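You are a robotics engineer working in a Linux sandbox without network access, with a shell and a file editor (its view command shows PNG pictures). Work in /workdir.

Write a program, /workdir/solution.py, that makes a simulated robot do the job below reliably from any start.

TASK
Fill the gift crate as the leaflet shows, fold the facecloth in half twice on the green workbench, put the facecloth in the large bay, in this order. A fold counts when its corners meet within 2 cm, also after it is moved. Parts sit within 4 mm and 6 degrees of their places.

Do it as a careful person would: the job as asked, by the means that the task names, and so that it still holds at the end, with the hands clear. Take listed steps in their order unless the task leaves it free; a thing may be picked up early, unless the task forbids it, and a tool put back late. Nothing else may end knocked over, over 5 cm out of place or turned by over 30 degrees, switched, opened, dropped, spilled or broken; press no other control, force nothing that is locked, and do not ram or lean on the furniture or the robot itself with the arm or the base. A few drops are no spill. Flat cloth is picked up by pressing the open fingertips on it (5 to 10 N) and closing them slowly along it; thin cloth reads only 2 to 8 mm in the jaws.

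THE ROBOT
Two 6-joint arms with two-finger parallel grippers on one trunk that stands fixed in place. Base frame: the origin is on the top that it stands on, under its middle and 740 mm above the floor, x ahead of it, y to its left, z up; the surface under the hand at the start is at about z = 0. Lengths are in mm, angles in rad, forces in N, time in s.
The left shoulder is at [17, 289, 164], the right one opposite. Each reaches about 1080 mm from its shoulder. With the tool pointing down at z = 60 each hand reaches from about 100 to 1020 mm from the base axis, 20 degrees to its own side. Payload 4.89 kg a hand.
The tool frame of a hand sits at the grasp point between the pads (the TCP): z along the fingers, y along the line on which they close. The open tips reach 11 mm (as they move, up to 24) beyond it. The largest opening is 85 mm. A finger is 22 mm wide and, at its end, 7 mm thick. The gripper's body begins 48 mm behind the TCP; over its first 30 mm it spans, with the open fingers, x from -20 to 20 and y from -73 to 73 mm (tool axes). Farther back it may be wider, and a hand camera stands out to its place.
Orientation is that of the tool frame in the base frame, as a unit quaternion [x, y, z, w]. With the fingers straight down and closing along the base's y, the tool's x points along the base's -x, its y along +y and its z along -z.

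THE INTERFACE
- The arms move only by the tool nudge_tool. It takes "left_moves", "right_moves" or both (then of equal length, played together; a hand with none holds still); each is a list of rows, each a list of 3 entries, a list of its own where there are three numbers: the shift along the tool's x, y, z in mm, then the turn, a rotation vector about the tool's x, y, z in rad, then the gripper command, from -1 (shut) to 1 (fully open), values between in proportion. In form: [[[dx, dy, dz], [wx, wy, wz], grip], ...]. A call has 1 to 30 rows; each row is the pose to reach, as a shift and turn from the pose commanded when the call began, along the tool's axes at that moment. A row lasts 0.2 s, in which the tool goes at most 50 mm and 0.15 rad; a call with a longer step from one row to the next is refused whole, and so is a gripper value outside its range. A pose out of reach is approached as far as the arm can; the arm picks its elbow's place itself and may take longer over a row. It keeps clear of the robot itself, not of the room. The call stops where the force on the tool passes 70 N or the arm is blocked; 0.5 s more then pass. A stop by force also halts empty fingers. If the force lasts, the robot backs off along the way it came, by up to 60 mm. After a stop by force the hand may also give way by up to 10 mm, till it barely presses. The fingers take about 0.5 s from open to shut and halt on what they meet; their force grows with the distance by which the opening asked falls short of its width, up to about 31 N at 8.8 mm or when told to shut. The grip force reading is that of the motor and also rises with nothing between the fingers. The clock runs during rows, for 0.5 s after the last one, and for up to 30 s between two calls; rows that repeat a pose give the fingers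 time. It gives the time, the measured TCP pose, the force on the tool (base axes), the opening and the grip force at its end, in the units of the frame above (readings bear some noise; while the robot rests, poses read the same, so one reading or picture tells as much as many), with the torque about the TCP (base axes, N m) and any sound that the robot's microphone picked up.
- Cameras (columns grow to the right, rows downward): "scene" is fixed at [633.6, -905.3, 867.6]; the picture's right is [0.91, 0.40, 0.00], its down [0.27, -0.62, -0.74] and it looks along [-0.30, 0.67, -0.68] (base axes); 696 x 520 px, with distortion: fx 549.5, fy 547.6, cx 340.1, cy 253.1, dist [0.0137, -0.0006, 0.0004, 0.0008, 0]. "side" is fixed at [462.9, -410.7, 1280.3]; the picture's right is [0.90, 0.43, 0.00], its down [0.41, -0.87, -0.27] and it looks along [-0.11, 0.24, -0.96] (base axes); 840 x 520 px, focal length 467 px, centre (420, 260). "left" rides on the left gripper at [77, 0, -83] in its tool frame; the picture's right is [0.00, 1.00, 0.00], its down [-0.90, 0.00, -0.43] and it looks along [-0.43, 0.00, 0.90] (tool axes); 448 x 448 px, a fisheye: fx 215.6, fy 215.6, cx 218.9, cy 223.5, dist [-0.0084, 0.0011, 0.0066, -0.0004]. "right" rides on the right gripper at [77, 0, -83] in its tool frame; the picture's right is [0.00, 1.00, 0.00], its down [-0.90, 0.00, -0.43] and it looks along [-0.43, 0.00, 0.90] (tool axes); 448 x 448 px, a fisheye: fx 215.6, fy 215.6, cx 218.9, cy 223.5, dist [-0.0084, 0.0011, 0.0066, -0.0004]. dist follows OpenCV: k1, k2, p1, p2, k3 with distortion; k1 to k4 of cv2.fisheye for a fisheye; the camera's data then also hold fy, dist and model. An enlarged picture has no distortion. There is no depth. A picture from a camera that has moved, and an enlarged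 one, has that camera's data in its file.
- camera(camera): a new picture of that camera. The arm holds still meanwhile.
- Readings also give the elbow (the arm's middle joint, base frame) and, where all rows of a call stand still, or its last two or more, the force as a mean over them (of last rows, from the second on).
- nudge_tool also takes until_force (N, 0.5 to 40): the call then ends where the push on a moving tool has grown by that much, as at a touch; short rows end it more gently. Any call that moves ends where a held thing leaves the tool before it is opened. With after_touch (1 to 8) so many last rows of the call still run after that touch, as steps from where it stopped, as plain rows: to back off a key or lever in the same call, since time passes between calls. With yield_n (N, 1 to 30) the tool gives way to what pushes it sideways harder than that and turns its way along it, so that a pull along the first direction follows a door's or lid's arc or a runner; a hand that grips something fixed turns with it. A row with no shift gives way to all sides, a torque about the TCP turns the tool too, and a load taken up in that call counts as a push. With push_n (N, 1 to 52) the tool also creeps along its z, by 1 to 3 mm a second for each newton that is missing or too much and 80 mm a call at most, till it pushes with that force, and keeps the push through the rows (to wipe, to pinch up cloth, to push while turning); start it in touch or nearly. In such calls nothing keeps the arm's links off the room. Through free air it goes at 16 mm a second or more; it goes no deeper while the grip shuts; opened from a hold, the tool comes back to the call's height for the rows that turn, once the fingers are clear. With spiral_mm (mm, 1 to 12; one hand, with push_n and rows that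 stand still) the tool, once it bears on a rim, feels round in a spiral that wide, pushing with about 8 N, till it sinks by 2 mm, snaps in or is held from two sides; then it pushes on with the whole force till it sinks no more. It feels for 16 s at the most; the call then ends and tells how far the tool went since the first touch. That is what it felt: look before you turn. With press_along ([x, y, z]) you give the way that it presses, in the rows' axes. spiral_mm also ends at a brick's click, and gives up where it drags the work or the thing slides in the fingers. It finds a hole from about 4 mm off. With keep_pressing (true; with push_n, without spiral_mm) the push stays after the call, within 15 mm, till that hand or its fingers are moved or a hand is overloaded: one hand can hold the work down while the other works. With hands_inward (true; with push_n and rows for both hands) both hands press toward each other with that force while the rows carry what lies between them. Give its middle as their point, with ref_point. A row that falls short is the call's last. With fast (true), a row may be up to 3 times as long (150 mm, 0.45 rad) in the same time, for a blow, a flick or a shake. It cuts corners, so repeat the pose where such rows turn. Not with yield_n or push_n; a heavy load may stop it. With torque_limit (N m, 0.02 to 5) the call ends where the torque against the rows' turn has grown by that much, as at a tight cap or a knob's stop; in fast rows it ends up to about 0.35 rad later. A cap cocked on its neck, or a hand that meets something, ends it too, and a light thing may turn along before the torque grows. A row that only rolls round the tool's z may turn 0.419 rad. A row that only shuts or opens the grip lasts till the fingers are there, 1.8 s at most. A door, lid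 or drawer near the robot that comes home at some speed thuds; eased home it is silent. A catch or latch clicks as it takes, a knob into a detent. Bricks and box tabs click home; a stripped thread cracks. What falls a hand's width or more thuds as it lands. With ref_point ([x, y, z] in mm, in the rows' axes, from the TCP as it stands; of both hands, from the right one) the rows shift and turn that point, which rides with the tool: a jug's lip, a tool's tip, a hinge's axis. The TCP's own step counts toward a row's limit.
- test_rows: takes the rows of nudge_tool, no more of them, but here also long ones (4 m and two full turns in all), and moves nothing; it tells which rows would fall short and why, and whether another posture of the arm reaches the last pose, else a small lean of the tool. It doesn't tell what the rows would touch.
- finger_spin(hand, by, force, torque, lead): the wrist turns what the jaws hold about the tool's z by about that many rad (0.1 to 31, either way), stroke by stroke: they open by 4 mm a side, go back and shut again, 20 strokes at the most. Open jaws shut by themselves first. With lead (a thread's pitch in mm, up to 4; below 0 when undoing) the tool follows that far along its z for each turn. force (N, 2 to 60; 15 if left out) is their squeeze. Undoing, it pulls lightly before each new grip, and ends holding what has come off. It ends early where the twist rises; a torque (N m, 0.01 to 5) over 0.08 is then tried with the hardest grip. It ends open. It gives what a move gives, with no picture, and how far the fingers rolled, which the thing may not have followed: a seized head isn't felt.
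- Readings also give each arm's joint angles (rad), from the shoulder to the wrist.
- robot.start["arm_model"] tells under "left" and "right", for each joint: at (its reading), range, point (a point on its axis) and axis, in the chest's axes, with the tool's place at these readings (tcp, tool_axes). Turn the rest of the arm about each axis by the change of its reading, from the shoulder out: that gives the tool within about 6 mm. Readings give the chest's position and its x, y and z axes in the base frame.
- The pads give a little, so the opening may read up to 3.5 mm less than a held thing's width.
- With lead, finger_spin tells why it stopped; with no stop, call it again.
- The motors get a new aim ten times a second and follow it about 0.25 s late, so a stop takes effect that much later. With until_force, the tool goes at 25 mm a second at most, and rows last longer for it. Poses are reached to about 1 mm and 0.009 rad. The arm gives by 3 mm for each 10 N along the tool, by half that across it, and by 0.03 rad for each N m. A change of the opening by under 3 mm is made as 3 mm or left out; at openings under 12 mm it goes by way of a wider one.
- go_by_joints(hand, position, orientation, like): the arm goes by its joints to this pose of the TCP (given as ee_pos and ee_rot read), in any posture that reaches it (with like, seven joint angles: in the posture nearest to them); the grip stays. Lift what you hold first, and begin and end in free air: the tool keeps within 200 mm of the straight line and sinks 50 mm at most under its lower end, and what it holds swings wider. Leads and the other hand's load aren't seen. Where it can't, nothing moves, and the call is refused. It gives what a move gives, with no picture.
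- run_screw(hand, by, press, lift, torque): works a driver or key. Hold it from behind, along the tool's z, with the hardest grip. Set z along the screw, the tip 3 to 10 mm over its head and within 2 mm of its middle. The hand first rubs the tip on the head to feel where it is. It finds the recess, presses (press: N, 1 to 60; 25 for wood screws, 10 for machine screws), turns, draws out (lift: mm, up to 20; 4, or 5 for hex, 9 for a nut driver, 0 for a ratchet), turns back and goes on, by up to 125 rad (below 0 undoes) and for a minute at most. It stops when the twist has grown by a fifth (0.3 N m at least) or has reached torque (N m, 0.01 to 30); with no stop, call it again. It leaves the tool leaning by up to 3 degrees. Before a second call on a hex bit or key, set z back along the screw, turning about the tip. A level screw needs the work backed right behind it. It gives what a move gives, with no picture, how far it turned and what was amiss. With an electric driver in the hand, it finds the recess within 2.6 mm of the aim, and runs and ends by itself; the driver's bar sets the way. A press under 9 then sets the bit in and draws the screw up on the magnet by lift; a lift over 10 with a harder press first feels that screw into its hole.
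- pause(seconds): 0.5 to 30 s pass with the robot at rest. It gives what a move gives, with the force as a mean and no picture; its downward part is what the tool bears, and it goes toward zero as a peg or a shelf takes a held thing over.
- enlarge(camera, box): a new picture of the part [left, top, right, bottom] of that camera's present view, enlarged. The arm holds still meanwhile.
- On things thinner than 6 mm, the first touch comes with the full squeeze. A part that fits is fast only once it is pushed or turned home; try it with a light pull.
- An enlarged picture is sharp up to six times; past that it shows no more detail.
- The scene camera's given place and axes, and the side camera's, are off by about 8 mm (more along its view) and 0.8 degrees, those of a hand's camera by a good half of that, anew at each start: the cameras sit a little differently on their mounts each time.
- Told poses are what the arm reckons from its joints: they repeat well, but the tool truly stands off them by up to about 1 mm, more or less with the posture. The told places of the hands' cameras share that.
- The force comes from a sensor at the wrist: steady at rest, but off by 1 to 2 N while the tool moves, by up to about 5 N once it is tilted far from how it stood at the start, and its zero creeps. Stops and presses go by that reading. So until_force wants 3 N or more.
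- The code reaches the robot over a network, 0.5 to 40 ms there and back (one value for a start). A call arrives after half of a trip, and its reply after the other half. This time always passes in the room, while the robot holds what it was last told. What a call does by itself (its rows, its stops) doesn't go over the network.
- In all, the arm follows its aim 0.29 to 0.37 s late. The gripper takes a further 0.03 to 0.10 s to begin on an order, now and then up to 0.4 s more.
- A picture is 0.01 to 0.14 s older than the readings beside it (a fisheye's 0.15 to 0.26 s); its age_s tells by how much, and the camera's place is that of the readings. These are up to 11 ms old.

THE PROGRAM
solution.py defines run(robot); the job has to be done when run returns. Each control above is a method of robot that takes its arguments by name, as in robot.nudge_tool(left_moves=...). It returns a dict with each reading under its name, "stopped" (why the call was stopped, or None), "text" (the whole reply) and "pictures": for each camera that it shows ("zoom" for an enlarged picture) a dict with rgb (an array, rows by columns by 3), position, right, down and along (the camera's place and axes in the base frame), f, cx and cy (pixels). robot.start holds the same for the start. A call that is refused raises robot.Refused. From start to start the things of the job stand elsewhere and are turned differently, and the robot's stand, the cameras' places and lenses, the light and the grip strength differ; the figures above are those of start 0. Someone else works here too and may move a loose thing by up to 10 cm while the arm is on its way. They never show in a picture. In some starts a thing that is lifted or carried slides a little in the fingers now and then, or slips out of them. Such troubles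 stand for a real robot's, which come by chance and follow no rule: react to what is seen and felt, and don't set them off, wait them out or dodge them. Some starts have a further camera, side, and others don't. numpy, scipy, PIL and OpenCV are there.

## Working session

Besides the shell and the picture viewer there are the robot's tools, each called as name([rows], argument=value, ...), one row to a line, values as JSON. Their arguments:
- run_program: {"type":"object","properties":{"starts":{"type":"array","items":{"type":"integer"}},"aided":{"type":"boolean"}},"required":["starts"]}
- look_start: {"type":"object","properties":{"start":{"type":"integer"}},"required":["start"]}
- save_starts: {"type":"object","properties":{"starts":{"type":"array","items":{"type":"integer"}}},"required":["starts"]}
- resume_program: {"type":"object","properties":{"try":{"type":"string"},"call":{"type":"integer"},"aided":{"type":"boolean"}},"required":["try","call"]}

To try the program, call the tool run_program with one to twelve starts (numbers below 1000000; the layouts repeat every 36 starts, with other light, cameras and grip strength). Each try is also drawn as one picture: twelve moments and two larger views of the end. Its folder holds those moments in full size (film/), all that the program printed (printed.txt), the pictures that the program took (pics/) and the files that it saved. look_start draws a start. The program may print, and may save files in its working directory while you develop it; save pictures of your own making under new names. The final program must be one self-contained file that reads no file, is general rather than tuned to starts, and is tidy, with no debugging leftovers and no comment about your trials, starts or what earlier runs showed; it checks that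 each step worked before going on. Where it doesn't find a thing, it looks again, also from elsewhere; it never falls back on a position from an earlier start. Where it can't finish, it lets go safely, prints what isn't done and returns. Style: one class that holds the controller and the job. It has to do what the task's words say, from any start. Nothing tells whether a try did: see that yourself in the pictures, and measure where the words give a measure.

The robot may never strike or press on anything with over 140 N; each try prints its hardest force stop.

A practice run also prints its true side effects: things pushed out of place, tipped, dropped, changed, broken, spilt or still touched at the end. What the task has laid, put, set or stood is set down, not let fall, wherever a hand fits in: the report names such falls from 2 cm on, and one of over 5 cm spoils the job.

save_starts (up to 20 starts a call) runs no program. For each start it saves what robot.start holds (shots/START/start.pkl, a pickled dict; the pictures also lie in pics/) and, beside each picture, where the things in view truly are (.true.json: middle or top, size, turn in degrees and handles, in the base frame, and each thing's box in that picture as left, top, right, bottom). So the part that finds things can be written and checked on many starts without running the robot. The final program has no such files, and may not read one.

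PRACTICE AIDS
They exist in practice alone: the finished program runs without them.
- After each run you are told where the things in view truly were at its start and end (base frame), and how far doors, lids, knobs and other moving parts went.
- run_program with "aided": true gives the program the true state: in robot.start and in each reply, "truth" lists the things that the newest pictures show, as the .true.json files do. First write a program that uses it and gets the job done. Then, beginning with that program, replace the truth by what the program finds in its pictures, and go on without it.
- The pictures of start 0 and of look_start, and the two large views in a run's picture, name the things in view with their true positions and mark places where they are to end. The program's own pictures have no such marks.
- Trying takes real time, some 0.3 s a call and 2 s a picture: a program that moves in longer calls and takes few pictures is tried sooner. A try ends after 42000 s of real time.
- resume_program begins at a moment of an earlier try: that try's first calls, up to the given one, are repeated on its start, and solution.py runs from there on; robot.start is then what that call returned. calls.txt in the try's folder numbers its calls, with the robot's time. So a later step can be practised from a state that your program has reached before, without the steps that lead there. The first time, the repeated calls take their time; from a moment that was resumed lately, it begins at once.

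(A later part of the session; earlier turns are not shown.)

```bash
cd /workdir; cat exp/debug.py exp/c11.py parts/90_job.py; cat tools/sum.py tools/build.sh tools/res.py tools/var.py tools/lanes.sh tools/t_lane2.py
```

```text
import pickle, builtins, traceback, time, functools
_f = open('log.txt', 'w') if __name__ != 'solution' else None
def fmt(x):
    if isinstance(x, (np.ndarray, float, np.floating)): return np.round(x, 2).tolist()
    if isinstance(x, dict) and 'place' in x and 'kind' in x:
        return '%s@%s z%s yaw%.1f sup%.2f' % (x['kind'], np.round(x['place'], 1).tolist(), np.round(x['axes'][:, 2], 3).tolist(), np.degrees(np.arctan2(x['axes'][1, 0], x['axes'][0, 0])), x['support'])
    if isinstance(x, (list, tuple)) and len(x) < 8: return [fmt(y) for y in x]
    if isinstance(x, (str, int, bool, type(None), np.bool_)): return x
    return '..'
def log(*a): builtins.print(*[fmt(x) for x in a], file=_f, flush=True)
def print(*a): log('PRINT', *[str(x) for x in a])
class Dbg(Job):
    def __init__(s, robot):
        s.n = 0; s.calls = 0; s.truth = robot.start.get('truth'); s.tag = ''; s.depth = 0; s.stack = []
        super().__init__(robot)
        pickle.dump(robot.start, open('start.pkl', 'wb'))
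    @classmethod
    def resume(cls, robot):
        import base64, zlib
        s = cls.__new__(cls); s.__dict__.update(pickle.loads(zlib.decompress(base64.b64decode(STATE))))
        s.robot = robot; s.n = 0; s.truth = robot.start.get('truth'); s.tag = ''; s.depth = 0; s.stack = []
        s.now.update(robot.start)
        return s
    def call(s, name, **a):
        r = super().call(name, **a); s.calls += 1
        if r.get('truth'): s.truth = r['truth']
        if r['stopped']: log('  ' * s.depth, 'STOP', s.calls, r['stopped'][r['stopped'].find(':') + 1:][:50], *[x for h in HANDS if h + '_moves' in a for x in (s.pose(h), r[h + '_force'])])
        for l in r['text'].split('\n'):
            if 'reach' in l and name == 'nudge_tool': log('SHORT', s.calls, l[:260], s.pose('left'), s.pose('right'))
            if 'sound' in l or 'hear' in l or 'thud' in l: log('SOUND', s.calls, l)
        return r
    def th(s, name):
        T = (s.truth['things'] if isinstance(s.truth, dict) else s.truth) or []
        return [t for t in T if name in t['name']]
    def look(s, hand, points=None, margin=0.0):
        v = super().look(hand, points, margin); s.n += 1
        v['id'] = s.n
        pickle.dump(dict(v, truth=s.truth, mount=dict(s.mount), gain=dict(s.gain), call=s.calls, tag=s.tag or '/'.join(s.stack), things=dict(s.things), held={h: s.held[h] and dict(s.held[h]) for h in HANDS}, seated=list(s.seated), now={k: x for k, x in s.now.items() if k not in ('pictures', 'truth')}), open('v%03d.pkl' % s.n, 'wb'))
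        return v
    def note(s, name, thing):
        if thing and not (s.stack and s.stack[-1] in ('make_room', 'slide_leaflet')):
            T = sorted(s.th(thing['kind']), key=lambda t: np.linalg.norm(np.array(t['centre']) - thing['place']))[:1]
            log('  ' * s.depth, 'note v%d' % s.n, name, thing, *['TRUE %s yaw %s tilt %s' % (t['centre'], t.get('yaw'), t.get('tilt')) for t in T])
        super().note(name, thing)
    def note_carried(s, hand, thing):
        T = sorted(s.th(thing['kind']), key=lambda t: np.linalg.norm(np.array(t['centre']) - thing['place']))[:1]
        log('  ' * s.depth, 'carried v%d' % s.n, thing, 'moved', thing['place'] - s.carried(hand)['place'], 'gap', s.opening(hand), *['TRUE %s yaw %s tilt %s' % (t['centre'], t.get('yaw'), t.get('tilt')) for t in T])
        super().note_carried(hand, thing)
    def set_gap(s, hands, gap, rows=1, **o):
        r = super().set_gap(hands, gap, rows, **o)
        if gap > 0 and getattr(s, 'snaps', 0) and rows > 2: s.snap('open')
        if gap == 0: log('  ' * s.depth, 'shut', *[x for h in ([hands] if isinstance(hands, str) else hands) for x in (s.pose(h), s.opening(h), r[h + '_force'])])
        return r
    def show(s, h, *a): log(s.calls, s.now['time_s'], *a, h, s.pose(h), s.now[h + '_force'], s.opening(h), s.now[h + '_grip_force'])
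    def save(s):
        pickle.dump({k: ({a: x for a, x in v.items() if a not in ('pictures', 'truth')} if k == 'now' else v) for k, v in s.__dict__.items() if k not in ('robot', 'start', 'n', 'calls', 'truth', 'tag', 'depth', 'stack')}, open('state%03d.pkl' % s.calls, 'wb'))
def traced(name):
    f = getattr(Job, name)
    def g(s, *a, **k):
        log('  ' * s.depth + '>', name, 'call', s.calls, 't', s.now['time_s'], *a, *([s.pose(a[0]), s.now[a[0] + '_torque']] if name in ('lower', 'rub') else [])); s.depth += 1; s.stack.append(name)
        if s.depth == 1: s.save()
        try:
            r = f(s, *a, **k)
            if r is not None: log('  ' * s.depth + '=', r)
            return r
        finally: s.depth -= 1; s.stack.pop()
    setattr(Dbg, name, g)
for _n in 'overview calibrate measure_leaflet survey make_room slide_leaflet fill pick take hand_over seat lower rub withdraw in_place find_crate_again'.split():
    if hasattr(Job, _n): traced(_n)

class Cl(Dbg):
    k = 0
    def snap(s, tag, half=230):
        if not s.snaps: return
        c = np.mean([s.tool(h)[0] for h in HANDS if h == 'left' or not s.parked(h)], axis=0); c[2] = max(c[2] - 110, 20); half = s.half
        v = s.as_view(s.scene, 'scene'); p = s.project(v, c); r = half * v['f'][0] / np.linalg.norm(c - v['place'])
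        box = [int(max(p[0] - r, 0)), int(max(p[1] - r, 0)), int(min(p[0] + r, 695)), int(min(p[1] + r, 519))]
        r = s.call('enlarge', camera='scene', box=box); s.k += 1
        cv2.imwrite('snap%02d_%s.jpg' % (s.k, tag), np.asarray(r['pictures']['zoom']['rgb'])[:, :, ::-1]); s.cl('snap ' + tag)
    def cl(s, tag):
        for t in s.th('facecloth'): log('CLOTH', tag, 'v%d' % s.n, 'call', s.calls, 't', s.now['time_s'], str(np.array(t['own_corners']).astype(int).tolist()).replace(' ', ''), t['lies_open'], t['top_z'])
        for t in s.th('leaflet'):
            if getattr(s, 'leaf', t['centre']) != t['centre']: log('LEAFLET MOVED', s.leaf, t['centre'])
            s.leaf = t['centre']
    def lead(s, stances, step=22.0):
        super().lead(stances, step); log('  lead', s.calls, *[x for h in stances[0] for x in (s.pose(h), s.now[h + '_force'], s.opening(h))])
        if s.gap['left'] == 0: s.snap('lead')
    def pinch(s, low, push):
        super().pinch(low, push); s.snap('pinch')
    def work_jaws(s, hands, *a):
        super().work_jaws(hands, *a); log('  jaws', s.calls, *[x for h in hands for x in (s.pose(h), s.now[h + '_force'], s.opening(h))]); s.snap('jaws')
    def see_cloth(s, *a, **k):
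        o = super().see_cloth(*a, **k); s.cl('see'); s.save(); return o
    def report(s, *a): log('REPORT', *a); s.cl('report')
    snaps = False; half = 230
    def quad(s, o):
        idx, fill = s.rectangle(o); P = o[idx]; s.area = cv2.contourArea(o[:, :2].astype(np.float32)) / 9e4; s.filled = fill
        log('RECT', P[:, :2].round(), np.linalg.norm(P - np.roll(P, -1, 0), axis=1), fill, s.area); return P
    def towards(s, Q, way): return np.roll(Q, -np.argmax([(Q[i] + Q[(i + 1) % 4]) @ way for i in range(4)]), 0)
    def begin(s, robot):
        s.scene = dict(robot.start['pictures']['scene'], rgb=np.zeros((2, 2, 3), np.uint8))
        s.prepare(); s.seated = list(STEPS); s.note('crate', s.things['crate']); s.park('right'); s.lane = s.choose_lane(); log('LANE', s.lane, s.lane)
    def flatten(s):
        s.half = 260; good = 0
        for n in range(7):
            s.stand_by(); o = s.see_cloth(); Q = s.towards(s.quad(o), s.heading(s.lane[2] + np.pi / 2))
            good += s.area > 0.84
            if s.area > 0.94 or good > 2:
                r = s.plan_first_fold(Q)
                if r: log('STAGE flat'); return Q, r
                log('PRINT no plan 1')
            log('STAGE spread'); s.snaps = s.area > 0.6
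            try: s.spread(o)
            except RuntimeError as e:
                log('PRINT', str(e)); H = [h for h in HANDS if s.gap[h] == 0]
                if H: s.set_gap(H, 50); s.rise(H)
        raise RuntimeError('not flat')
    def fold1(s, Q, r):
        st, line = r; s.half = 190; log('STAGE fold1'); log('LINE', line[2]); s.fold(Q, st, P['gap1'], P['push1'], 4.0); s.cloth = s.by_edge(line, 0.0, 75.0); s.line = line
        s.stand_by(); log('STAGE strip'); return s.quad(s.see_cloth(200, 8))
    def fold2(s, Q):
        s.half = 130; Q = s.towards(Q, -s.heading(s.line[2] + np.pi / 2)); r = s.plan_second_fold(Q)
        if not r: raise RuntimeError('no plan for fold 2')
        st, s.line = r; log('STAGE fold2'); log('LINE', s.line[2]); s.fold(Q, st, P['gap2'], P['push2'], 8.0); s.cloth = s.by_edge(s.line, 0.0, 75.0)
        s.stand_by(); log('STAGE packet'); return s.quad(s.see_cloth(130, 15))
    def away(s, Q):
        s.half = 130; log('STAGE away')
        s.put_away(s.towards(Q, s.heading(s.line[2] + np.pi / 2))); s.stand_by(); log('STAGE bay'); log('LINE', s.bearing(-s.things['crate']['axes'][:, 1])); return s.quad(s.see_cloth(130, 20))

def run(robot):
    s = Cl(robot)
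    try:
        s.begin(robot); key = tuple(s.things['crate']['place'][:2]); P.update(min(VARIANTS, key=lambda v: np.hypot(v[0] - key[0], v[1] - key[1]))[2]); log('PARAM', str(min(VARIANTS, key=lambda v: np.hypot(v[0] - key[0], v[1] - key[1]))[2]))
        Q, r = s.flatten(); s.snaps = True
        s.away(s.fold2(s.fold1(Q, r)))
    except Exception: log(traceback.format_exc())
    log('END', s.calls, s.now['time_s'])

    # ------------------------------------------------------------------ the job

    def prepare(self):
        """Set the cameras right and learn where everything is."""
        for hand in HANDS:
            self.balance(self.as_view(self.start["pictures"][hand], hand))
        self.right_arms()
        self.overview()
        self.calibrate("left")
        self.measure_leaflet("left")
        self.park("left")
        self.calibrate("right")

    def fill_crate(self):
        self.survey()
        home = self.things["leaflet"]["place"]
        self.make_room(self.loose())
        for step in STEPS:
            self.fill(step)
        shift = (home - self.things["leaflet"]["place"]) * [1.0, 1.0, 0.0]
        if np.linalg.norm(shift) > 20.0:
            self.slide_leaflet(shift)
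# sum.py runprefix [v] : terse cloth summary; offsets (along toward tail, across toward left/hem) of B, C, D from A
import sys,re,json,glob,itertools,numpy as np
V=len(sys.argv)>2
for run in sorted(glob.glob('/workdir/runs/%s*'%sys.argv[1]),key=lambda r:int(r.split('start')[1].split('_')[0])):
    out=[run.split('start')[1]+':']; stage=None; a=0; L=open(run+'/log.txt').read().split('\n'); pairs=order=None; hang=[]
    for i,l in enumerate(L):
        if l.startswith('LINE'): a=float(l.split()[1])
        if l.startswith('PARAM'): out.append(re.sub(r"[{}' ]|\.0\b",'',l[6:]))
        if l.startswith('STAGE'): stage=l.split()[1]
        if l.startswith('RECT') and stage in (None,'spread','flat'): out.append(l.split()[-1])
        if l.startswith('PRINT') or 'Error' in l and not l.startswith(' ') or 'MOVED' in l or l.startswith('SOUND'): out.append('!'+l[:70])
        if l.startswith('END'): out.append('t'+l.split()[2])
        if not l.startswith('CLOTH'): continue
        K=np.array(json.loads(re.search(r'\[\[.*\]\]',l).group(0)),float); al=np.array([np.sin(a),-np.cos(a),0]); ac=-np.array([np.cos(a),np.sin(a),0])
        if l.startswith('CLOTH snap') and stage in ('fold2','away'): hang.append((stage,l.split()[2],K))
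        if l.startswith('CLOTH see') and stage in ('strip','packet','bay'):
            r=L[i+1] if L[i+1].startswith('RECT') else ''; sides=re.findall(r'\[[^\[\]]*\]',r)[-1:] ; sides=' '.join('%d'%x for x in json.loads(sides[0])) if sides else ''
            if stage=='strip':
                k=max(range(4),key=lambda k:K[k,2]+K[(k+1)%4,2]-1000*(np.linalg.norm(K[k]-K[(k+1)%4])<200)); pairs=[(k,(k-1)%4),((k+1)%4,(k+2)%4)]; pairs.sort(key=lambda p:K[p[0]]@ac)
                out.append('\n   T-B '+' '.join('(%d,%d)'%((K[t]-K[b])@al,(K[t]-K[b])@ac) for t,b in pairs)+' [%s]'%sides)
            else:
                if stage=='packet':
                    if pairs is None: o=np.argsort(K[:,2]); order=list(o)
                    else: lo,hi=sorted(pairs,key=lambda p:K[p[0],2]+K[p[1],2]); order=[lo[0],lo[1],hi[1],hi[0]]
                if order is None: order=list(np.argsort(K[:,2]))
                if stage=='packet':
                    top=[h[2] for h in hang if h[0]=='fold2' and h[2][:,2].min()>8]
                    out+=['| hang '+','.join('%d'%(H[order[0],2]-H[k,2]) for k in order[1:]) for H in top]
                D=K[order]-K[order[0]]
                out.append('| %s %s MAX %d [%s]'%(stage,' '.join('(%d,%d)'%(d@al,d@ac) for d in D[1:]),max(np.hypot(*(p-q)[:2]) for p,q in itertools.combinations(K,2)),sides))
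                if V: out+=['\n      %s %s z%s'%(t,' '.join('(%d,%d)'%(d@al,d@ac) for d in (H[order]-H[order[0]])[1:]),H[order,2].astype(int)) for st,t,H in hang]+['\n   ']
                hang=[]
    print(*out)
#!/bin/bash
# build.sh [experiment [state]]  -> solution.py
cd /workdir
if [ -n "$1" ]; then cat $(ls parts/*.py | grep -v 99_run) exp/debug.py ${2:+exp/state.py} exp/$1.py > solution.py; else cat parts/*.py > solution.py; fi
python3 -m py_compile solution.py && wc -l solution.py; date
# res.py run statecall [resumecall]  -> exp/state.py
import sys,pickle,zlib,base64,os,numpy as np
sys.path.insert(0,'/workdir/tools')
from truth import start
run='/workdir/runs/'+sys.argv[1]; st=pickle.load(open(run+'/state%03d.pkl'%int(sys.argv[2]),'rb'))
s0=pickle.load(open(run+'/start.pkl','rb')) if os.path.exists(run+'/start.pkl') else start(int(run.split('start')[1].split('_')[0]))
st['start']={'arm_model':s0['arm_model'],'pictures':{h:dict(s0['pictures'][h],rgb=np.zeros((448,448,3),np.uint8)) for h in ('left','right')}}
st['calls']=int(sys.argv[-1])
open('/workdir/exp/state.py','w').write('\nSTATE = %r\n'%base64.b64encode(zlib.compress(pickle.dumps(st))).decode())
# var.py "start:k=v,k=v" ...  -> exp/state.py
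import sys; sys.path.insert(0,'/workdir/tools')
from truth import truth
V=[]
for a in sys.argv[1:]:
    s,_,kv=a.partition(':'); c=truth(int(s)%36)['pine gift crate'][0]['centre']
    V.append((c[0],c[1],{k:float(v) for k,v in (x.split('=') for x in kv.split(',') if x)}))
open('/workdir/exp/state.py','w').write('\nVARIANTS = %r\n'%V)
#!/bin/bash
cd /workdir/tools; export OMP_NUM_THREADS=1 OPENBLAS_NUM_THREADS=1
python3 ${1:-t_lane.py} $(seq 0 17) > /tmp/a.txt 2>&1 & python3 ${1:-t_lane.py} $(seq 18 35) > /tmp/b.txt 2>&1; wait; cat /tmp/a.txt /tmp/b.txt | sed 's/  */ /g; s/np.float64//g; s/[(),]//g'
from t_lane import *
import pickle,os
def tl(j,st,line,k): return [round(float(-st[k][h][3:5]@j.lean_to(j.heading(line[2]+np.pi/2),1)),1) for h in st[k]]
for s in map(int,sys.argv[1:]):
    j=cloth_scene(s)
    if j is None: continue
    t0=time.time(); j.lane=j.choose_lane(); pickle.dump(j.lane,open('/tmp/lane%d.pkl'%s,'wb')); out=[]
    for sense in (1,-1):
        out.append(int(bool(j.plan_lead([j.lane_station(j.lane,252,sense*104,h) for h in (0,90)]+j.spread_path(252,sense)))))
    F=np.roll(j.ahead_of(j.lane,300,300),-2,0); t1=time.time(); r=j.plan_first_fold(F); t2=time.time()
    if r:
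        out+=['f1',tl(j,*r,-2),round(j.wrap(r[1][2]-j.lane[2]-np.pi/2),1)]; r2=j.plan_second_fold(j.ahead_of(r[1],300,150))
        out+=['f2',tl(j,*r2,-2),round(j.wrap(r2[1][2]-j.lane[2]+np.pi/2),1)]
        try: st=j.plan_put_away(np.roll(j.ahead_of(r2[1],146,146),-2,0)); out+=['away',len(st[0])]
        except RuntimeError: out+=['NO away']
    print(s,j.lane.round(1),*out,'%.0f %.0f'%(t1-t0,t2-t1),flush=True)
```

```bash
cd /workdir; cat parts/20_camera.py parts/30_scene.py
```

```text
    # ------------------------------------------------------------------ cameras

    def lens_in_tool(self, hand):
        """The told place and axes of a hand's camera in its tool frame."""
        place, axes = self.tool(hand)
        view = self.as_view(self.start["pictures"][hand], hand)
        return axes.T @ (view["place"] - place), axes.T @ view["axes"]

    @staticmethod
    def as_view(picture, camera):
        axes = Rotation.from_matrix(np.array([picture["right"], picture["down"], picture["along"]]).T).as_matrix()
        return {"rgb": np.asarray(picture["rgb"]), "camera": camera, "axes": axes,
                "place": np.array(picture["position"], float), "model": picture.get("model"),
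                "f": np.array([picture["f"], picture.get("fy", picture["f"])]),
                "middle": np.array([picture["cx"], picture["cy"]]) - 0.5, "dist": picture.get("dist")}

    def eye(self, view):
        """Place and axes of a view's camera, with what is known of its mount's error."""
        mount = self.mount.get(view["camera"], np.zeros(6))
        return view["place"] + view["axes"] @ mount[:3], view["axes"] @ self.turn(mount[3:])

    def project(self, view, points):
        """Pixels of points; those behind the camera come to lie far outside the picture."""
        place, axes = self.eye(view)
        local = (np.asarray(points, float) - place) @ axes
        depth = np.maximum(local[..., 2:], 1e-3)
        flat = local[..., :2] / depth
        if view["model"] == "fisheye":
            radius = np.maximum(np.linalg.norm(flat, axis=-1, keepdims=True), 1e-9)
            angle = np.arctan(radius)
            flat = flat / radius * angle * np.polyval([*view["dist"][::-1], 1.0], angle**2)
        return np.clip(view["middle"] + view["f"] * flat, -1e4, 1e4)

    def rays(self, view, pixels):
        flat = (np.asarray(pixels, float) - view["middle"]) / view["f"]
        if view["model"] == "fisheye":
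            radius = np.maximum(np.linalg.norm(flat, axis=-1, keepdims=True), 1e-9)
            angle = radius / np.polyval([*view["dist"][::-1], 1.0], radius**2)
            flat = flat / radius * np.tan(np.minimum(angle, 1.5))
        return np.concatenate([flat, np.ones_like(flat[..., :1])], axis=-1) @ self.eye(view)[1].T

    def on_level(self, view, pixels, z):
        """Where the rays of these pixels meet the level z."""
        place, rays = self.eye(view)[0], self.rays(view, pixels)
        return place + rays * ((z - place[2]) / np.minimum(rays[..., 2:], -1e-3))

    @staticmethod
    def sample(image, pixels, outside=0.0):
        """Bilinear values of an image at any array of pixels."""
        flat = np.asarray(pixels, np.float32).reshape(-1, 2)
        padded = np.zeros((-(-len(flat) // 1024) * 1024, 2), np.float32)
        padded[:len(flat)] = flat
        values = cv2.remap(image, padded.reshape(-1, 1024, 2), None, cv2.INTER_LINEAR, borderValue=(outside,) * 4)
        return values.reshape((-1,) + image.shape[2:])[:len(flat)].reshape(np.shape(pixels)[:-1] + image.shape[2:])

    def look(self, hand, points=None, margin=0.0):
        """A picture of a hand's camera: the whole view, or enlarged to these points and a margin round them."""
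        if points is None:
            view = self.as_view(self.call("camera", camera=hand)["pictures"][hand], hand)
        else:
            view = self.as_view(self.call("enlarge", camera=hand, box=self.box_round(hand, points, margin))
                                ["pictures"]["zoom"], hand)
        view["tool"], view["gap"] = self.tool(hand), self.opening(hand)
        return view

    def lens_view(self, hand, place, axes):
        """What is known of a hand camera's view, were the tool to stand there."""
        return dict(self.as_view(self.start["pictures"][hand], hand), place=place + axes @ self.lens[hand][0],
                    axes=axes @ self.lens[hand][1], tool=(place, axes), gap=self.gap[hand])

    def box_round(self, hand, points, margin):
        lens = self.lens_view(hand, *self.tool(hand))
        place, axes = self.eye(lens)
        around = np.atleast_2d(points)[:, None, :] + margin * np.r_[np.eye(3), -np.eye(3)]
        local = (around.reshape(-1, 3) - place) @ axes
        flat = local[:, :2] / np.maximum(local[:, 2:], 1.0)
        half = np.clip(np.ptp(flat, axis=0).max() / 2, 0.14, 1.1)
        middle = np.clip((flat.min(axis=0) + flat.max(axis=0)) / 2, half - [1.3, 1.5], [1.3, 1.5] - half)
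        corners = np.array([[*(middle + half * np.array(signs)), 1.0] for signs in itertools.product((-1, 1), repeat=2)])
        pixels = self.project(lens, place + corners @ axes.T)
        box = [pixels[:2, 0].max(), pixels[::2, 1].max(), pixels[2:, 0].min(), pixels[1::2, 1].min()]
        return [int(np.clip(round(value), 0, lens["rgb"].shape[0])) for value in box]

    def over(self, hand, point, height, yaw=0.0, pitch=0.0):
        """The pose with the camera this high over a point; a pitch turns the camera towards straight down."""
        pose = self.at(point, height, yaw, self.lean_to(-self.heading(yaw), pitch))
        return self.shifted(pose, -self.axes(pose) @ self.lens[hand][0])

    def vantage(self, hand, eyes, points, yaws=None, beside=()):
        """A pose with the camera at one of the eyes that sees the points and keeps clear, also of these poses of the other arm."""
        points, best = np.atleast_2d(points), (-np.inf, None)
        for rank, eye in enumerate(np.asarray(eyes, float)):
            sight = self.unit(points.mean(axis=0) - eye)
            lean = self.lean_to(sight, np.arccos(-sight[2])) if yaws is None else (0.0, 0.0)
            for yaw in np.arange(0.0, 2 * np.pi, np.pi / 4) if yaws is None else yaws:
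                pose = self.at(eye, None, yaw, lean)
                pose = self.unwound(hand, self.shifted(pose, -self.axes(pose) @ self.lens[hand][0]))
                room = self.clearance(hand, pose)
                if room > 5.0:
                    room = min([room] + [self.arms_apart({hand: pose, self.other(hand): other}) - 20.0 for other in beside])
                    seen = self.visible(self.lens_view(hand, pose[:3], self.axes(pose)), points).mean()
                    merit = min(room, 35.0) + 80.0 * seen - 2.0 * abs(pose[5] - self.pose(hand)[5]) - abs(self.twist(hand, pose)) - 3.0 * rank
                    if room > 5.0 and merit > best[0]:
                        best = (merit, pose)
        return best[1]

    def look_from(self, hand, eyes, points, margin, yaws=None):
        """An enlarged view of points from one of the eyes, as a list: empty if the hand can't get to any."""
        pose = self.vantage(hand, eyes, points, yaws)
        if pose is None:
            return []
        try:
            self.travel(hand, pose, gap=FULL_GAP)
        except RuntimeError:
            return []
        return [self.look(hand, points, margin)]

    # ------------------------------------------------------------------ knowing the scene

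    def surface(self, kind):
        """Points all over a thing, in its own frame."""
        def grid(*spans):
            return np.array(list(itertools.product(*spans)))

        if kind == "crate":
            points = grid(np.linspace(-1.0, 1.0, 43), np.linspace(-1.0, 1.0, 44), (10.0, 25.0, CRATE_RIM)) * [*CRATE_HALF[:2], 1.0]
            return points[np.any(np.abs(points[:, :2]) > np.array(CRATE_HALF[:2]) - 7.0, axis=1)]
        if kind == "leaflet":
            return np.array([[x, y, z] for x, z in np.linspace(*LEAFLET_FACE, 21) for y in np.linspace(-LEAFLET_HALF, LEAFLET_HALF, 29)])
        if kind in DIVIDERS:
            length, thickness, height = DIVIDERS[kind]
            return grid(np.linspace(-length, length, int(length / 3)), (-thickness, thickness), np.linspace(-height, height, 5))
        radius, shoulder, neck, cap_radius, height = BOTTLES[kind]
        levels = np.linspace(0.0, height, 14)
        return self.rings(zip(levels - height / 2, np.interp(levels, (shoulder, neck), (radius, cap_radius))))[::2]

    def note(self, name, thing):
        """Remember where a thing is, or with None that it is there no more."""
        if thing is None:
            self.things.pop(name, None)
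            self.obstacles.pop(name, None)
            return
        self.things[name] = thing
        self.obstacles[name] = self.placed(thing, self.surface(thing["kind"]))
        if name == "crate":
            for step in self.seated:
                self.obstacles[step] = self.placed(self.goal(step), self.surface(step[0]))

    def goal(self, step, lift=0.0):
        """A part at its place in the crate, or so much above it."""
        kind, x, y, yaw = step
        half_height = DIVIDERS[kind][2] if kind in DIVIDERS else BOTTLES[kind][4] / 2
        crate = self.things["crate"]
        return self.thing(kind, self.placed(crate, [x, y, CRATE_FLOOR + half_height + lift]), crate["axes"] @ self.turn(UP * yaw))

    @staticmethod
    def patch(middle, half_x, half_y):
        return np.array([[x, y, 0.0] for x in (-half_x, 0.0, half_x) for y in (-half_y, 0.0, half_y)]) + middle

    def levelled(self, thing):
        """A crate or leaflet set flat on the bench."""
        return dict(thing, place=thing["place"] * [1.0, 1.0, 0.0], axes=self.turn(UP * self.bearing(thing["axes"][:, 0])))

    def rim(self):
        return self.placed(self.things["crate"], self.patch(UP * CRATE_RIM, *CRATE_HALF[:2]))

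    def widen_bench(self, view):
        """Add what a view shows of the green top to the known outline of the bench."""
        green = cv2.morphologyEx((self.shade(view, "bench") > 0.5).astype(np.uint8), cv2.MORPH_OPEN, np.ones((5, 5)))
        for contour in sorted(cv2.findContours(green, cv2.RETR_EXTERNAL, cv2.CHAIN_APPROX_SIMPLE)[0], key=cv2.contourArea)[-1:]:
            points = self.on_level(view, contour[:, 0], 0.0)[:, :2]
            points = np.r_[self.bench, points[np.abs(points).max(axis=1) < 900.0]].astype(np.float32)
            self.bench = cv2.convexHull(points)[:, 0]

    def bench_room(self, points):
        """How far the outermost of these points lies inside the edge of the bench."""
        return min(cv2.pointPolygonTest(self.bench, point[:2], True) for point in np.atleast_2d(points).tolist())

    def overview(self):
        """Find crate and leaflet from high above, from one place after another."""
        for hand, eye in (("left", (490.0, 120.0)), ("left", (600.0, -20.0)), ("right", (520.0, -250.0)), ("left", (450.0, 300.0))):
            pose = self.pose(hand)
            self.go(hand, self.at(pose, max(pose[2], 430.0), pose[5]))
            self.travel(hand, self.over(hand, eye, 540.0, 0.0, 0.3), gap=FULL_GAP)
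            view = self.look(hand)
            self.balance(view)
            self.widen_bench(view)
            for name, find in (("crate", self.find_crate), ("leaflet", self.find_leaflet)):
                if name not in self.things:
                    thing = find([view])
                    self.note(name, thing if thing["support"] > 0.45 else None)
            if "crate" in self.things and "leaflet" in self.things:
                return
        raise RuntimeError("the crate and the leaflet were not both found")

    def find_crate_again(self, hand):
        eyes = [self.things["crate"]["place"] + [30.0, y, 560.0] for y in (0.0, -80.0, 80.0)]
        for view in self.look_from(hand, eyes, self.rim(), 170.0):
            crate = self.find_crate([view])
            if crate["support"] > 0.45:
                self.note("crate", crate)
                return
        self.note("crate", None)
        self.overview()

    def calibrate(self, hand):
        """Find how a hand's camera truly sits, from views of the crate that all have to agree."""
        side = 1.0 if hand == "left" else -1.0
        for _ in range(3):
            views = []
            for x, y, z, yaw in ((-30.0, 150.0, 470.0, 0.2), (70.0, -110.0, 430.0, -1.4), (20.0, 0.0, 270.0, -2.9),
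                                 (10.0, 30.0, 260.0, -1.5), (0.0, 0.0, 265.0, 0.1), (10.0, 40.0, 330.0, 1.2)):
                eyes = [self.things["crate"]["place"] + [x + out, side * y, z + rise] for rise in (0.0, 50.0) for out in (0.0, 50.0)]
                views += self.look_from(hand, eyes, self.rim(), 25.0, [side * yaw, side * yaw * 0.8])
            self.mount[hand] = np.zeros(6)
            crate = self.fit(self.levelled(self.things["crate"]), views, 20.0, SLACK_LEVEL, calibrate=hand)
            if len(views) > 3 and min(self.fit(crate, [view], 1.5, SLACK_LEVEL)["support"] for view in views) > 0.5:
                self.note("crate", crate)
                return
            self.mount[hand] = np.zeros(6)
            self.find_crate_again(hand)
        raise RuntimeError(f"the {hand} camera could not be checked against the crate")

    def measure_leaflet(self, hand):
        for reach in (20.0, None):
            leaflet = self.things["leaflet"]
            eyes = [self.placed(leaflet, [x, y, 560.0]) for x in (260.0, 340.0) for y in (0.0, 100.0, -100.0)]
            views = self.look_from(hand, eyes, self.corners(leaflet), 25.0 if reach else 130.0)
            leaflet = self.fit(leaflet, views, reach, SLACK_COARSE) if reach or not views else self.find_leaflet(views)
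            if leaflet["support"] > 0.5:
                self.note("leaflet", self.levelled(self.fit(self.levelled(leaflet), views, 12.0, SLACK_LEVEL)))
                return

    def survey(self, everywhere=False):
        """Find the parts that are still loose: on the right of the crate, or all over the bench."""
        crate = self.things["crate"]["place"]
        right = self.patch([470.0, crate[1] - 330.0, 20.0], 290.0, 230.0)
        stations = [("right", right, (360.0, -60.0)), ("right", right, (610.0, 70.0)), ("right", right, (560.0, -130.0))]
        if everywhere:
            middle = self.patch([500.0, crate[1], 20.0], 260.0, 260.0)
            stations += [("right", right, (420.0, 90.0)), ("right", middle, (460.0, -100.0)), ("left", middle, (620.0, 30.0)),
                         ("left", middle, (450.0, 130.0))]
        views = []
        for hand, points, (x, y) in stations:
            eyes = [[x + out, points[4, 1] + y - aside, z] for z in (540.0, 480.0) for aside in (0.0, 80.0) for out in (0.0, -60.0)]
            views += self.look_from(hand, eyes, points, 20.0)
        for view in views:
            self.widen_bench(view)
        for name in self.loose():
            self.note(name, None)
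        wanted = [step[0] for step in STEPS if step not in self.seated]
        found = [self.find_bottle(kind, views) for kind in wanted if kind in BOTTLES]
        if any(kind in DIVIDERS for kind in wanted):
            found += [thing for thing in self.find_dividers(views)
                      if not any(self.inside(self.goal(step), thing["place"], 8.0) for step in self.seated)]
        for number, thing in enumerate(found):
            if thing and thing["kind"] in wanted:
                wanted.remove(thing["kind"])
                self.note(f"{thing['kind']} {number}", self.settled(thing, views, 8.0))
        if wanted and not everywhere:
            self.survey(everywhere=True)

    def loose(self, kind=None):
        return [name for name, thing in self.things.items()
                if name not in ("crate", "leaflet") and kind in (None, thing["kind"])]
```

```bash
cd /workdir; python3 tools/sum.py 040 v | cut -c1-260 | head -120
```

```text
0: push2:7 0.28 !LEAFLET MOVED [212.0, -105.0, 133.0] [210.0, -104.0, 133.0] 0.77 0.96 !LEAFLET MOVED [210.0, -104.0, 133.0] [209.0, -106.0, 133.0] 
   T-B (7,0) (14,2) [] !LEAFLET MOVED [209.0, -106.0, 133.0] [208.0, -106.0, 133.0] | hang 11,9,2 | hang 1,-8,-22 | packet (5,-13) (5,-33) (-1,-25) MAX 34 [146 141 159 128] 
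      pinch (14,-4) (114,211) (107,215) z[ 7  3  4 12] 
      lead (14,-7) (86,124) (79,129) z[7 3 3 9] 
      lead (24,1) (49,14) (47,27) z[44 33 35 42] 
      lead (20,-12) (24,-31) (48,-24) z[48 47 56 70] 
      lead (28,-12) (30,-33) (27,-24) z[ 3 14 17 27] 
      lead (5,-14) (6,-34) (0,-25) z[ 3 11 16 24] 
      open (6,-13) (6,-34) (0,-25) z[ 3 11 15 24] 
    | bay (15,-17) (14,-41) (9,-35) MAX 43 [154 124 148 148] 
      jaws (11,-11) (20,-29) (12,-25) z[ 3 12 15 24] 
      lead (11,-10) (20,-28) (14,-23) z[ 3  9 14 20] 
      lead (32,-3) (33,-24) (45,-23) z[ 74  82  89 100] 
      lead (33,0) (36,-23) (46,-21) z[10 22 29 42] 
      lead (21,-15) (22,-39) (18,-37) z[ 8 15 20 27] 
      lead (17,-16) (16,-41) (12,-38) z[ 8 16 21 29] 
      open (16,-17) (15,-41) (12,-37) z[ 8 16 21 30] 
    t293.1
4: push2:14 0.28 !PRINT the hands cannot both reach the facecloth 0.28 0.28 0.77 !PRINT the arms were stopped: it cannot get there !RuntimeError: the arms were stopped: it cannot get there !RuntimeError: the arms were stopped: it cannot get there t213.8
8: push2:22 0.29 0.79 0.95 !LEAFLET MOVED [212.0, -115.0, 133.0] [211.0, -115.0, 133.0] 
   T-B (52,22) (-4,22) [129 290 161 292] !RuntimeError: the arms were stopped: it cannot get there t231.1
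9: push2:14 0.3 !PRINT the fingers do not hold the facecloth 0.33 0.68 0.95 
   T-B (4,-16) (40,-14) [297 159 294 148] | hang 23,-5,-8 | hang 18,-13,-31 | packet (21,-50) (-1,-19) (-11,10) MAX 68 [144 139 152 145] 
      pinch (15,-41) (177,136) (184,150) z[ 3  4  3 12] 
      lead (11,-42) (119,85) (125,99) z[3 4 3 7] 
      lead (34,-38) (27,-4) (28,14) z[32  9 37 40] 
      lead (6,-46) (26,-18) (36,6) z[38 20 51 69] 
      lead (-6,-43) (8,-17) (-3,10) z[ 3  2 23 21] 
      lead (21,-50) (-1,-19) (-11,10) z[ 3  3 10  8] 
      open (21,-50) (-1,-19) (-11,10) z[ 3  3 10  8] 
    | bay (-2,-47) (7,-7) (0,20) MAX 67 [141 129 159 134] 
      jaws (35,-42) (3,-17) (-11,6) z[3 3 9 8] 
      lead (33,-41) (0,-16) (-15,6) z[3 3 9 7] 
      lead (0,-45) (1,-7) (11,17) z[49 55 83 94] 
      lead (-1,-45) (7,-8) (14,17) z[ 8  8 24 38] 
      lead (-2,-46) (7,-7) (-2,20) z[ 8  8 14 10] 
      lead (-2,-47) (7,-7) (-1,19) z[ 8  8 16  8] 
      open (-2,-47) (8,-7) (0,20) z[ 8  8 16  8] 
    t355.3
10: push2:22,gap2:78 0.31 !PRINT the hands cannot both reach the facecloth 0.31 !PRINT the hands cannot both reach the facecloth 0.31 !PRINT the hands cannot both reach the facecloth 0.31 !PRINT the hands cannot both reach the facecloth 0.31 !PRINT the hands c
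11: push2:14,gap2:78 0.28 0.68 !PRINT the arms were stopped: it cannot get there 0.3 0.29 0.39 0.49 0.42 !RuntimeError: not flat t454.6
12: push2:7,gap2:78 0.28 0.7 0.88 0.9 0.98 
   T-B (8,3) (6,2) [295 138 294 143] | hang 6,5,-2 | hang 0,-9,-29 | packet (14,-8) (21,-6) (9,2) MAX 22 [138 150 143 154] 
      pinch (6,-2) (104,211) (97,209) z[ 9  3  3 15] 
      lead (8,0) (63,127) (60,130) z[ 8  3  3 11] 
      lead (17,16) (27,24) (33,46) z[36 30 31 38] 
      lead (22,-6) (33,-7) (50,1) z[39 39 48 68] 
      lead (13,-6) (21,-5) (14,5) z[ 3  3  6 17] 
      lead (14,-8) (21,-6) (9,2) z[ 3  8 14 24] 
      open (14,-8) (21,-6) (9,2) z[ 3  8 14 24] 
    | bay (20,-12) (26,-8) (36,-2) MAX 36 [141 158 145 155] 
      jaws (16,-4) (21,-2) (5,4) z[ 3  8 13 24] 
      lead (16,-4) (25,-2) (17,5) z[ 3  4  7 19] 
      lead (16,-15) (23,-10) (34,-3) z[90 80 79 97] 
      lead (16,-14) (22,-11) (32,-4) z[29 21 21 40] 
      lead (20,-14) (27,-10) (38,-3) z[ 8  8 12 15] 
      lead (20,-13) (27,-9) (36,-1) z[ 8  8 12 16] 
      open (20,-12) (27,-8) (39,-1) z[ 8  8 12 14] 
    t394.4
14: push2:22 0.28 0.79 0.89 0.94 
   T-B (-52,-24) (11,-25) [133 268 165 295] !RuntimeError: the facecloth does not lie as it did t271.8
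15: push2:14 0.29 0.79 0.81 0.89 0.97 
   T-B (15,7) (0,0) [129 290 140 293] !RuntimeError: the facecloth does not lie as it did t344.5
17: push2:14,gap2:78 0.3 0.83 0.97 
   T-B (10,4) (8,4) [299 141 297 145] | hang 2,23,2 | hang 2,18,-16 | packet (6,-10) (26,-31) (0,1) MAX 42 [146 144 137 142] 
      pinch (9,-2) (96,208) (86,207) z[ 9  3  4 12] 
      lead (9,-1) (79,133) (68,132) z[ 9  3  3 10] 
      lead (10,6) (45,33) (23,43) z[37 35 14 35] 
      lead (10,-10) (23,-36) (37,-6) z[47 45 29 63] 
      lead (5,-10) (33,-33) (39,-5) z[ 3  3  3 21] 
      lead (6,-10) (27,-33) (0,0) z[ 3  8 13 14] 
      open (6,-10) (26,-31) (0,1) z[ 3  8 12 14] 
    | bay (5,-6) (34,-27) (9,10) MAX 45 [138 151 142 147] 
      jaws (10,-7) (38,-21) (5,1) z[ 3  8 11 14] 
      lead (9,-6) (39,-18) (4,3) z[ 3  6  4 11] 
      lead (6,-6) (22,-28) (23,4) z[ 79  85  71 102] 
      lead (5,-5) (23,-27) (20,3) z[18 25 13 44] 
      lead (4,-6) (33,-26) (6,9) z[10 11 10 12] 
      lead (5,-6) (34,-27) (5,10) z[ 9 12 10 17] 
      open (6,-6) (35,-27) (9,10) z[ 9 11  9 18] 
    t314.1
22: push2:22,gap2:78 0.27 0.75 0.96 
   T-B (6,3) (1,1) [297 134 293 141] !RuntimeError: the arms were stopped: it cannot get there t249.5
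29: push2:7 0.28 0.63 0.89 0.92 0.94 
   T-B (8,-16) (37,-17) [155 292 139 299] | hang 30,-8,-1 | hang 27,-16,-24 | packet (32,-60) (-1,-16) (-2,9) MAX 78 [159 139 151 141] 
      pinch (28,-36) (104,197) (101,215) z[3 3 3 8] 
      lead (24,-38) (62,117) (59,137) z[3 3 3 4] 
      lead (42,-23) (6,5) (5,27) z[39  9 47 40] 
      lead (-11,-55) (4,-15) (22,4) z[47 20 63 71] 
      lead (5,-60) (15,-16) (12,5) z[ 3  3 14 18] 
      lead (32,-60) (-1,-16) (-3,8) z[ 5  3  9 10] 
      open (32,-60) (-1,-16) (-2,9) z[ 5  3  9 10] 
    | bay (2,-67) (-1,-19) (-2,7) MAX 74 [155 132 158 137] 
      jaws (41,-57) (1,-15) (-3,9) z[ 5  3  9 10] 
      lead (42,-53) (1,-15) (-6,9) z[3 3 8 6] 
      lead (-5,-63) (7,-17) (24,0) z[ 82  55  95 100] 
      lead (-3,-65) (11,-21) (25,-6) z[19  8 34 39] 
      lead (6,-68) (12,-21) (10,3) z[ 8  8 24 27] 
      lead (2,-67) (-2,-19) (-4,7) z[ 9  8 14 14] 
      open (2,-67) (-1,-19) (-2,7) z[ 9  8 14 14] 
    t422.1
```

```bash
cd /workdir; for s in 0 8 9 12 14 15 17 22 29; do echo "== $s"; grep -B1 -A1 'STAGE flat' runs/040_start$s/log.txt | grep RECT | sed 's/.*\]\] //'; grep -B3 'STAGE flat' runs/040_start$s/log.txt | grep 'CLOTH see' | sed 's/.*\[\[/[[/'; done; grep -rh "in reach" runs/*/log.txt runs/*/printed.txt 2>/dev/null | cut -c1-300 | sort | uniq -c | sort -rn | head -5; grep -rh "^SHORT" runs/040*/log.txt | cut -c1-330 | head -4; cat tools/t_lane.py
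```

```text
== 0
[280.78, 292.61, 295.45, 293.47] 0.97 0.96
[[555,121,3],[675,391,6],[401,509,3],[295,232,8]] 1.0 14.0
== 8
[295.28, 292.25, 287.13, 269.96] 0.95 0.95
[[573,138,3],[604,425,4],[341,481,3],[282,191,3]] 0.98 22.0
== 9
[295.53, 263.72, 293.86, 292.83] 0.95 0.95
[[560,195,3],[649,478,6],[362,545,3],[304,255,3]] 0.97 26.0
== 12
[295.75, 296.07, 293.42, 285.69] 0.97 0.98
[[579,141,4],[622,432,8],[343,488,3],[287,196,11]] 1.0 15.0
== 14
[291.38, 291.52, 295.3, 263.25] 0.95 0.94
[[535,121,4],[595,413,5],[340,470,3],[249,187,8]] 0.97 27.0
== 15
[295.9, 294.36, 292.66, 284.44] 0.97 0.97
[[610,202,3],[661,493,5],[383,553,3],[318,262,3]] 1.0 17.0
== 17
[296.29, 289.6, 292.17, 289.13] 0.98 0.97
[[562,45,4],[673,315,6],[408,433,3],[293,158,3]] 1.0 14.0
== 22
[295.13, 287.41, 289.36, 289.29] 0.98 0.96
[[555,124,3],[676,388,6],[413,515,3],[291,243,3]] 1.0 13.0
== 29
[294.07, 259.0, 294.27, 290.95] 0.95 0.94
[[510,109,3],[624,375,4],[339,437,3],[279,147,3]] 0.97 24.0
      1 {'stopped': None, 'text': 'every row is in reach', 'every row is in reach': '', 'truth': [{'name': 'pine gift crate', 'centre': [501.0, 2.0, 20.0], 'size': [258.0, 252.0, 40.0], 'yaw': 93.0, 'tilt': 0, 'foot_top_z': [0.0, 40.0]}, {'name': 'long divider', 'centre': [485.0, -146.0, 13.0], 'size': [245
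SHORT 90 left hand out of reach, approached as far as the arm can: row 15 (row 15: the arm would meet the robot's body; short by 7.0 mm and 0.0 rad) [253.4, 412.9, 298.2, 0.0, -0.0, -1.78] [201.5, 181.6, 303.0, -0.0, 0.0, 1.37]
SHORT 92 left hand out of reach, approached as far as the arm can: row 2 (row 2: the arm would meet the robot's body; short by 6.0 mm and 0.0 rad) [254.2, 417.2, 297.9, 0.0, -0.0, -1.78] [201.5, 181.7, 303.1, -0.0, 0.0, 1.37]
SHORT 93 left hand out of reach, approached as far as the arm can: row 1 (row 1: the arm would meet the robot's body; short by 7.0 mm and 0.0 rad) [253.8, 416.4, 298.9, 0.0, -0.0, -1.78] [201.4, 183.3, 303.1, -0.0, 0.0, 1.37]
SHORT 45 left hand out of reach, approached as far as the arm can: row 6 (row 6: the arm would meet the other arm; short by 7.0 mm and 0.0 rad) [353.0, 550.3, 303.2, -0.14, 0.06, -1.97] [276.3, 368.3, 303.3, 0.15, -0.06, 1.16]
from t_plan import *
def cloth_scene(s):
    j=scene(s)
    if 'leaflet' not in j.things: return None
    for n in j.loose(): j.note(n,None)
    j.seated=list(S.STEPS); j.note('crate',j.things['crate'])
    wb=truth(s)['green workbench'][0]['top']; j.bench=cv2.convexHull(j.patch(np.array(wb),395,595)[:,:2].astype(np.float32))[:,0]
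    return j
def rect(j,line,d,a=0): return np.array([j.by_edge(line,x,y) for x,y in ((-150,a),(150,a),(150,d),(-150,d))])
if __name__=='__main__':
  for s in map(int,sys.argv[1:]):
    j=cloth_scene(s)
    if j is None: continue
    t0=time.time(); j.choose_places(); t1=time.time()-t0; out=[]
    for a in (-117,117):
        out.append(int(bool(j.plan_lead([j.lane_station(j.lane,252,a,h) for h in (0,90)]+j.spread_path(j.lane,252)))))
    F=rect(j,j.lane,300); f1=[(lambda st:st and round(st[-2]['left'][3:5]@np.cross(S.UP,j.heading(j.lane[2]))[:2],1))(j.plan_first_fold(np.roll(F,1,0)+a*j.heading(j.lane[2]))) for a in (0,)]
    c=j.things['crate']['place']; out.append(int(j.lane[1]-c[1]))
    S2=np.array([j.by_edge(j.lane,x,y) for x,y in ((-70,300),(-70,0),(75,0),(75,300))]); S2=S2-60*j.heading(j.lane[2]); f2=j.plan_second_fold(np.concatenate([np.linspace(a,b,50) for a,b in zip(S2,np.roll(S2,-1,0))]),S2)
    print(s,j.lane.round(1),'spread',out,'f1',f1,'f2',f2 and [f2[k]['left'][3:5].round(1) for k in (0,-2)],'%.0f'%t1,flush=True)
```

```bash
cd /workdir; grep -rn "test_rows" exp/*.py parts/*.py | cut -c1-220; for s in 0 12 17; do grep -h "STAGE\|CLOTH see" runs/040_start$s/log.txt | cut -c1-60 | tail -9 | tr '\n' ';'; echo; grep -h "^LANE\|^LINE\|note.*crate" runs/040_start$s/log.txt | cut -c1-120 | tail -5; done
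```

```text
exp/c3.py:6:        r = robot.test_rows(left_moves=[s.row('left', [0, 0, -100])], right_moves=[s.row('right', [0, 0, -100])]); log(str({k: v for k, v in r.items() if k != 'pictures'})[:900])
exp/c3.py:10:        r = robot.test_rows(right_moves=[s.row('right', [0, 0, -10])]); log(str({k: v for k, v in r.items() if k != 'pictures'})[:900])
STAGE fold1;STAGE strip;CLOTH see v22 call 102 t 208.0 [[590,146,7],[585,443,12],[57;STAGE fold2;STAGE packet;CLOTH see v27 call 129 t 254.3 [[406,391,3],[397,367,24],[38;STAGE away;STAGE bay;CLOTH see v30 call 153 t 293.1 [[482,37,8],[472,2,30],[467,-;
 note v13 crate crate@[515.4, -49.0, 0.0] z[0.0, 0.0, 1.0] yaw-0.5 sup0.75 TRUE [515.0, -50.0, 20.0] yaw 90.0 tilt 0
LANE [420.0, 176.04, -0.4] [420.0, 176.04, -0.4]
LINE 1.57
LINE -1.97
LINE -1.58
STAGE fold1;STAGE strip;CLOTH see v24 call 148 t 300.9 [[594,165,10],[529,452,14],[5;STAGE fold2;STAGE packet;CLOTH see v29 call 175 t 349.2 [[357,344,3],[348,348,25],[33;STAGE away;STAGE bay;CLOTH see v32 call 200 t 394.4 [[482,32,8],[446,29,16],[456,;
 note v13 crate crate@[494.2, -37.2, 0.0] z[0.0, 0.0, 1.0] yaw-0.2 sup0.91 TRUE [494.0, -37.0, 20.0] yaw 90.0 tilt 0
LANE [420.0, 157.82, -0.2] [420.0, 157.82, -0.2]
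LINE 1.77
LINE -1.77
LINE -1.57
STAGE fold1;STAGE strip;CLOTH see v22 call 102 t 209.5 [[594,66,10],[595,363,12],[58;STAGE fold2;STAGE packet;CLOTH see v27 call 129 t 259.2 [[399,301,3],[399,303,14],[36;STAGE away;STAGE bay;CLOTH see v30 call 156 t 314.1 [[533,-81,9],[524,-70,18],[49;
 note v13 crate crate@[562.3, -140.8, 0.0] z[0.0, 0.0, 1.0] yaw-3.5 sup0.72 TRUE [562.0, -142.0, 20.0] yaw 87.0 tilt 0
LANE [420.0, 99.21, -0.4] [420.0, 99.21, -0.4]
LINE 1.57
LINE -1.97
LINE -1.63
```

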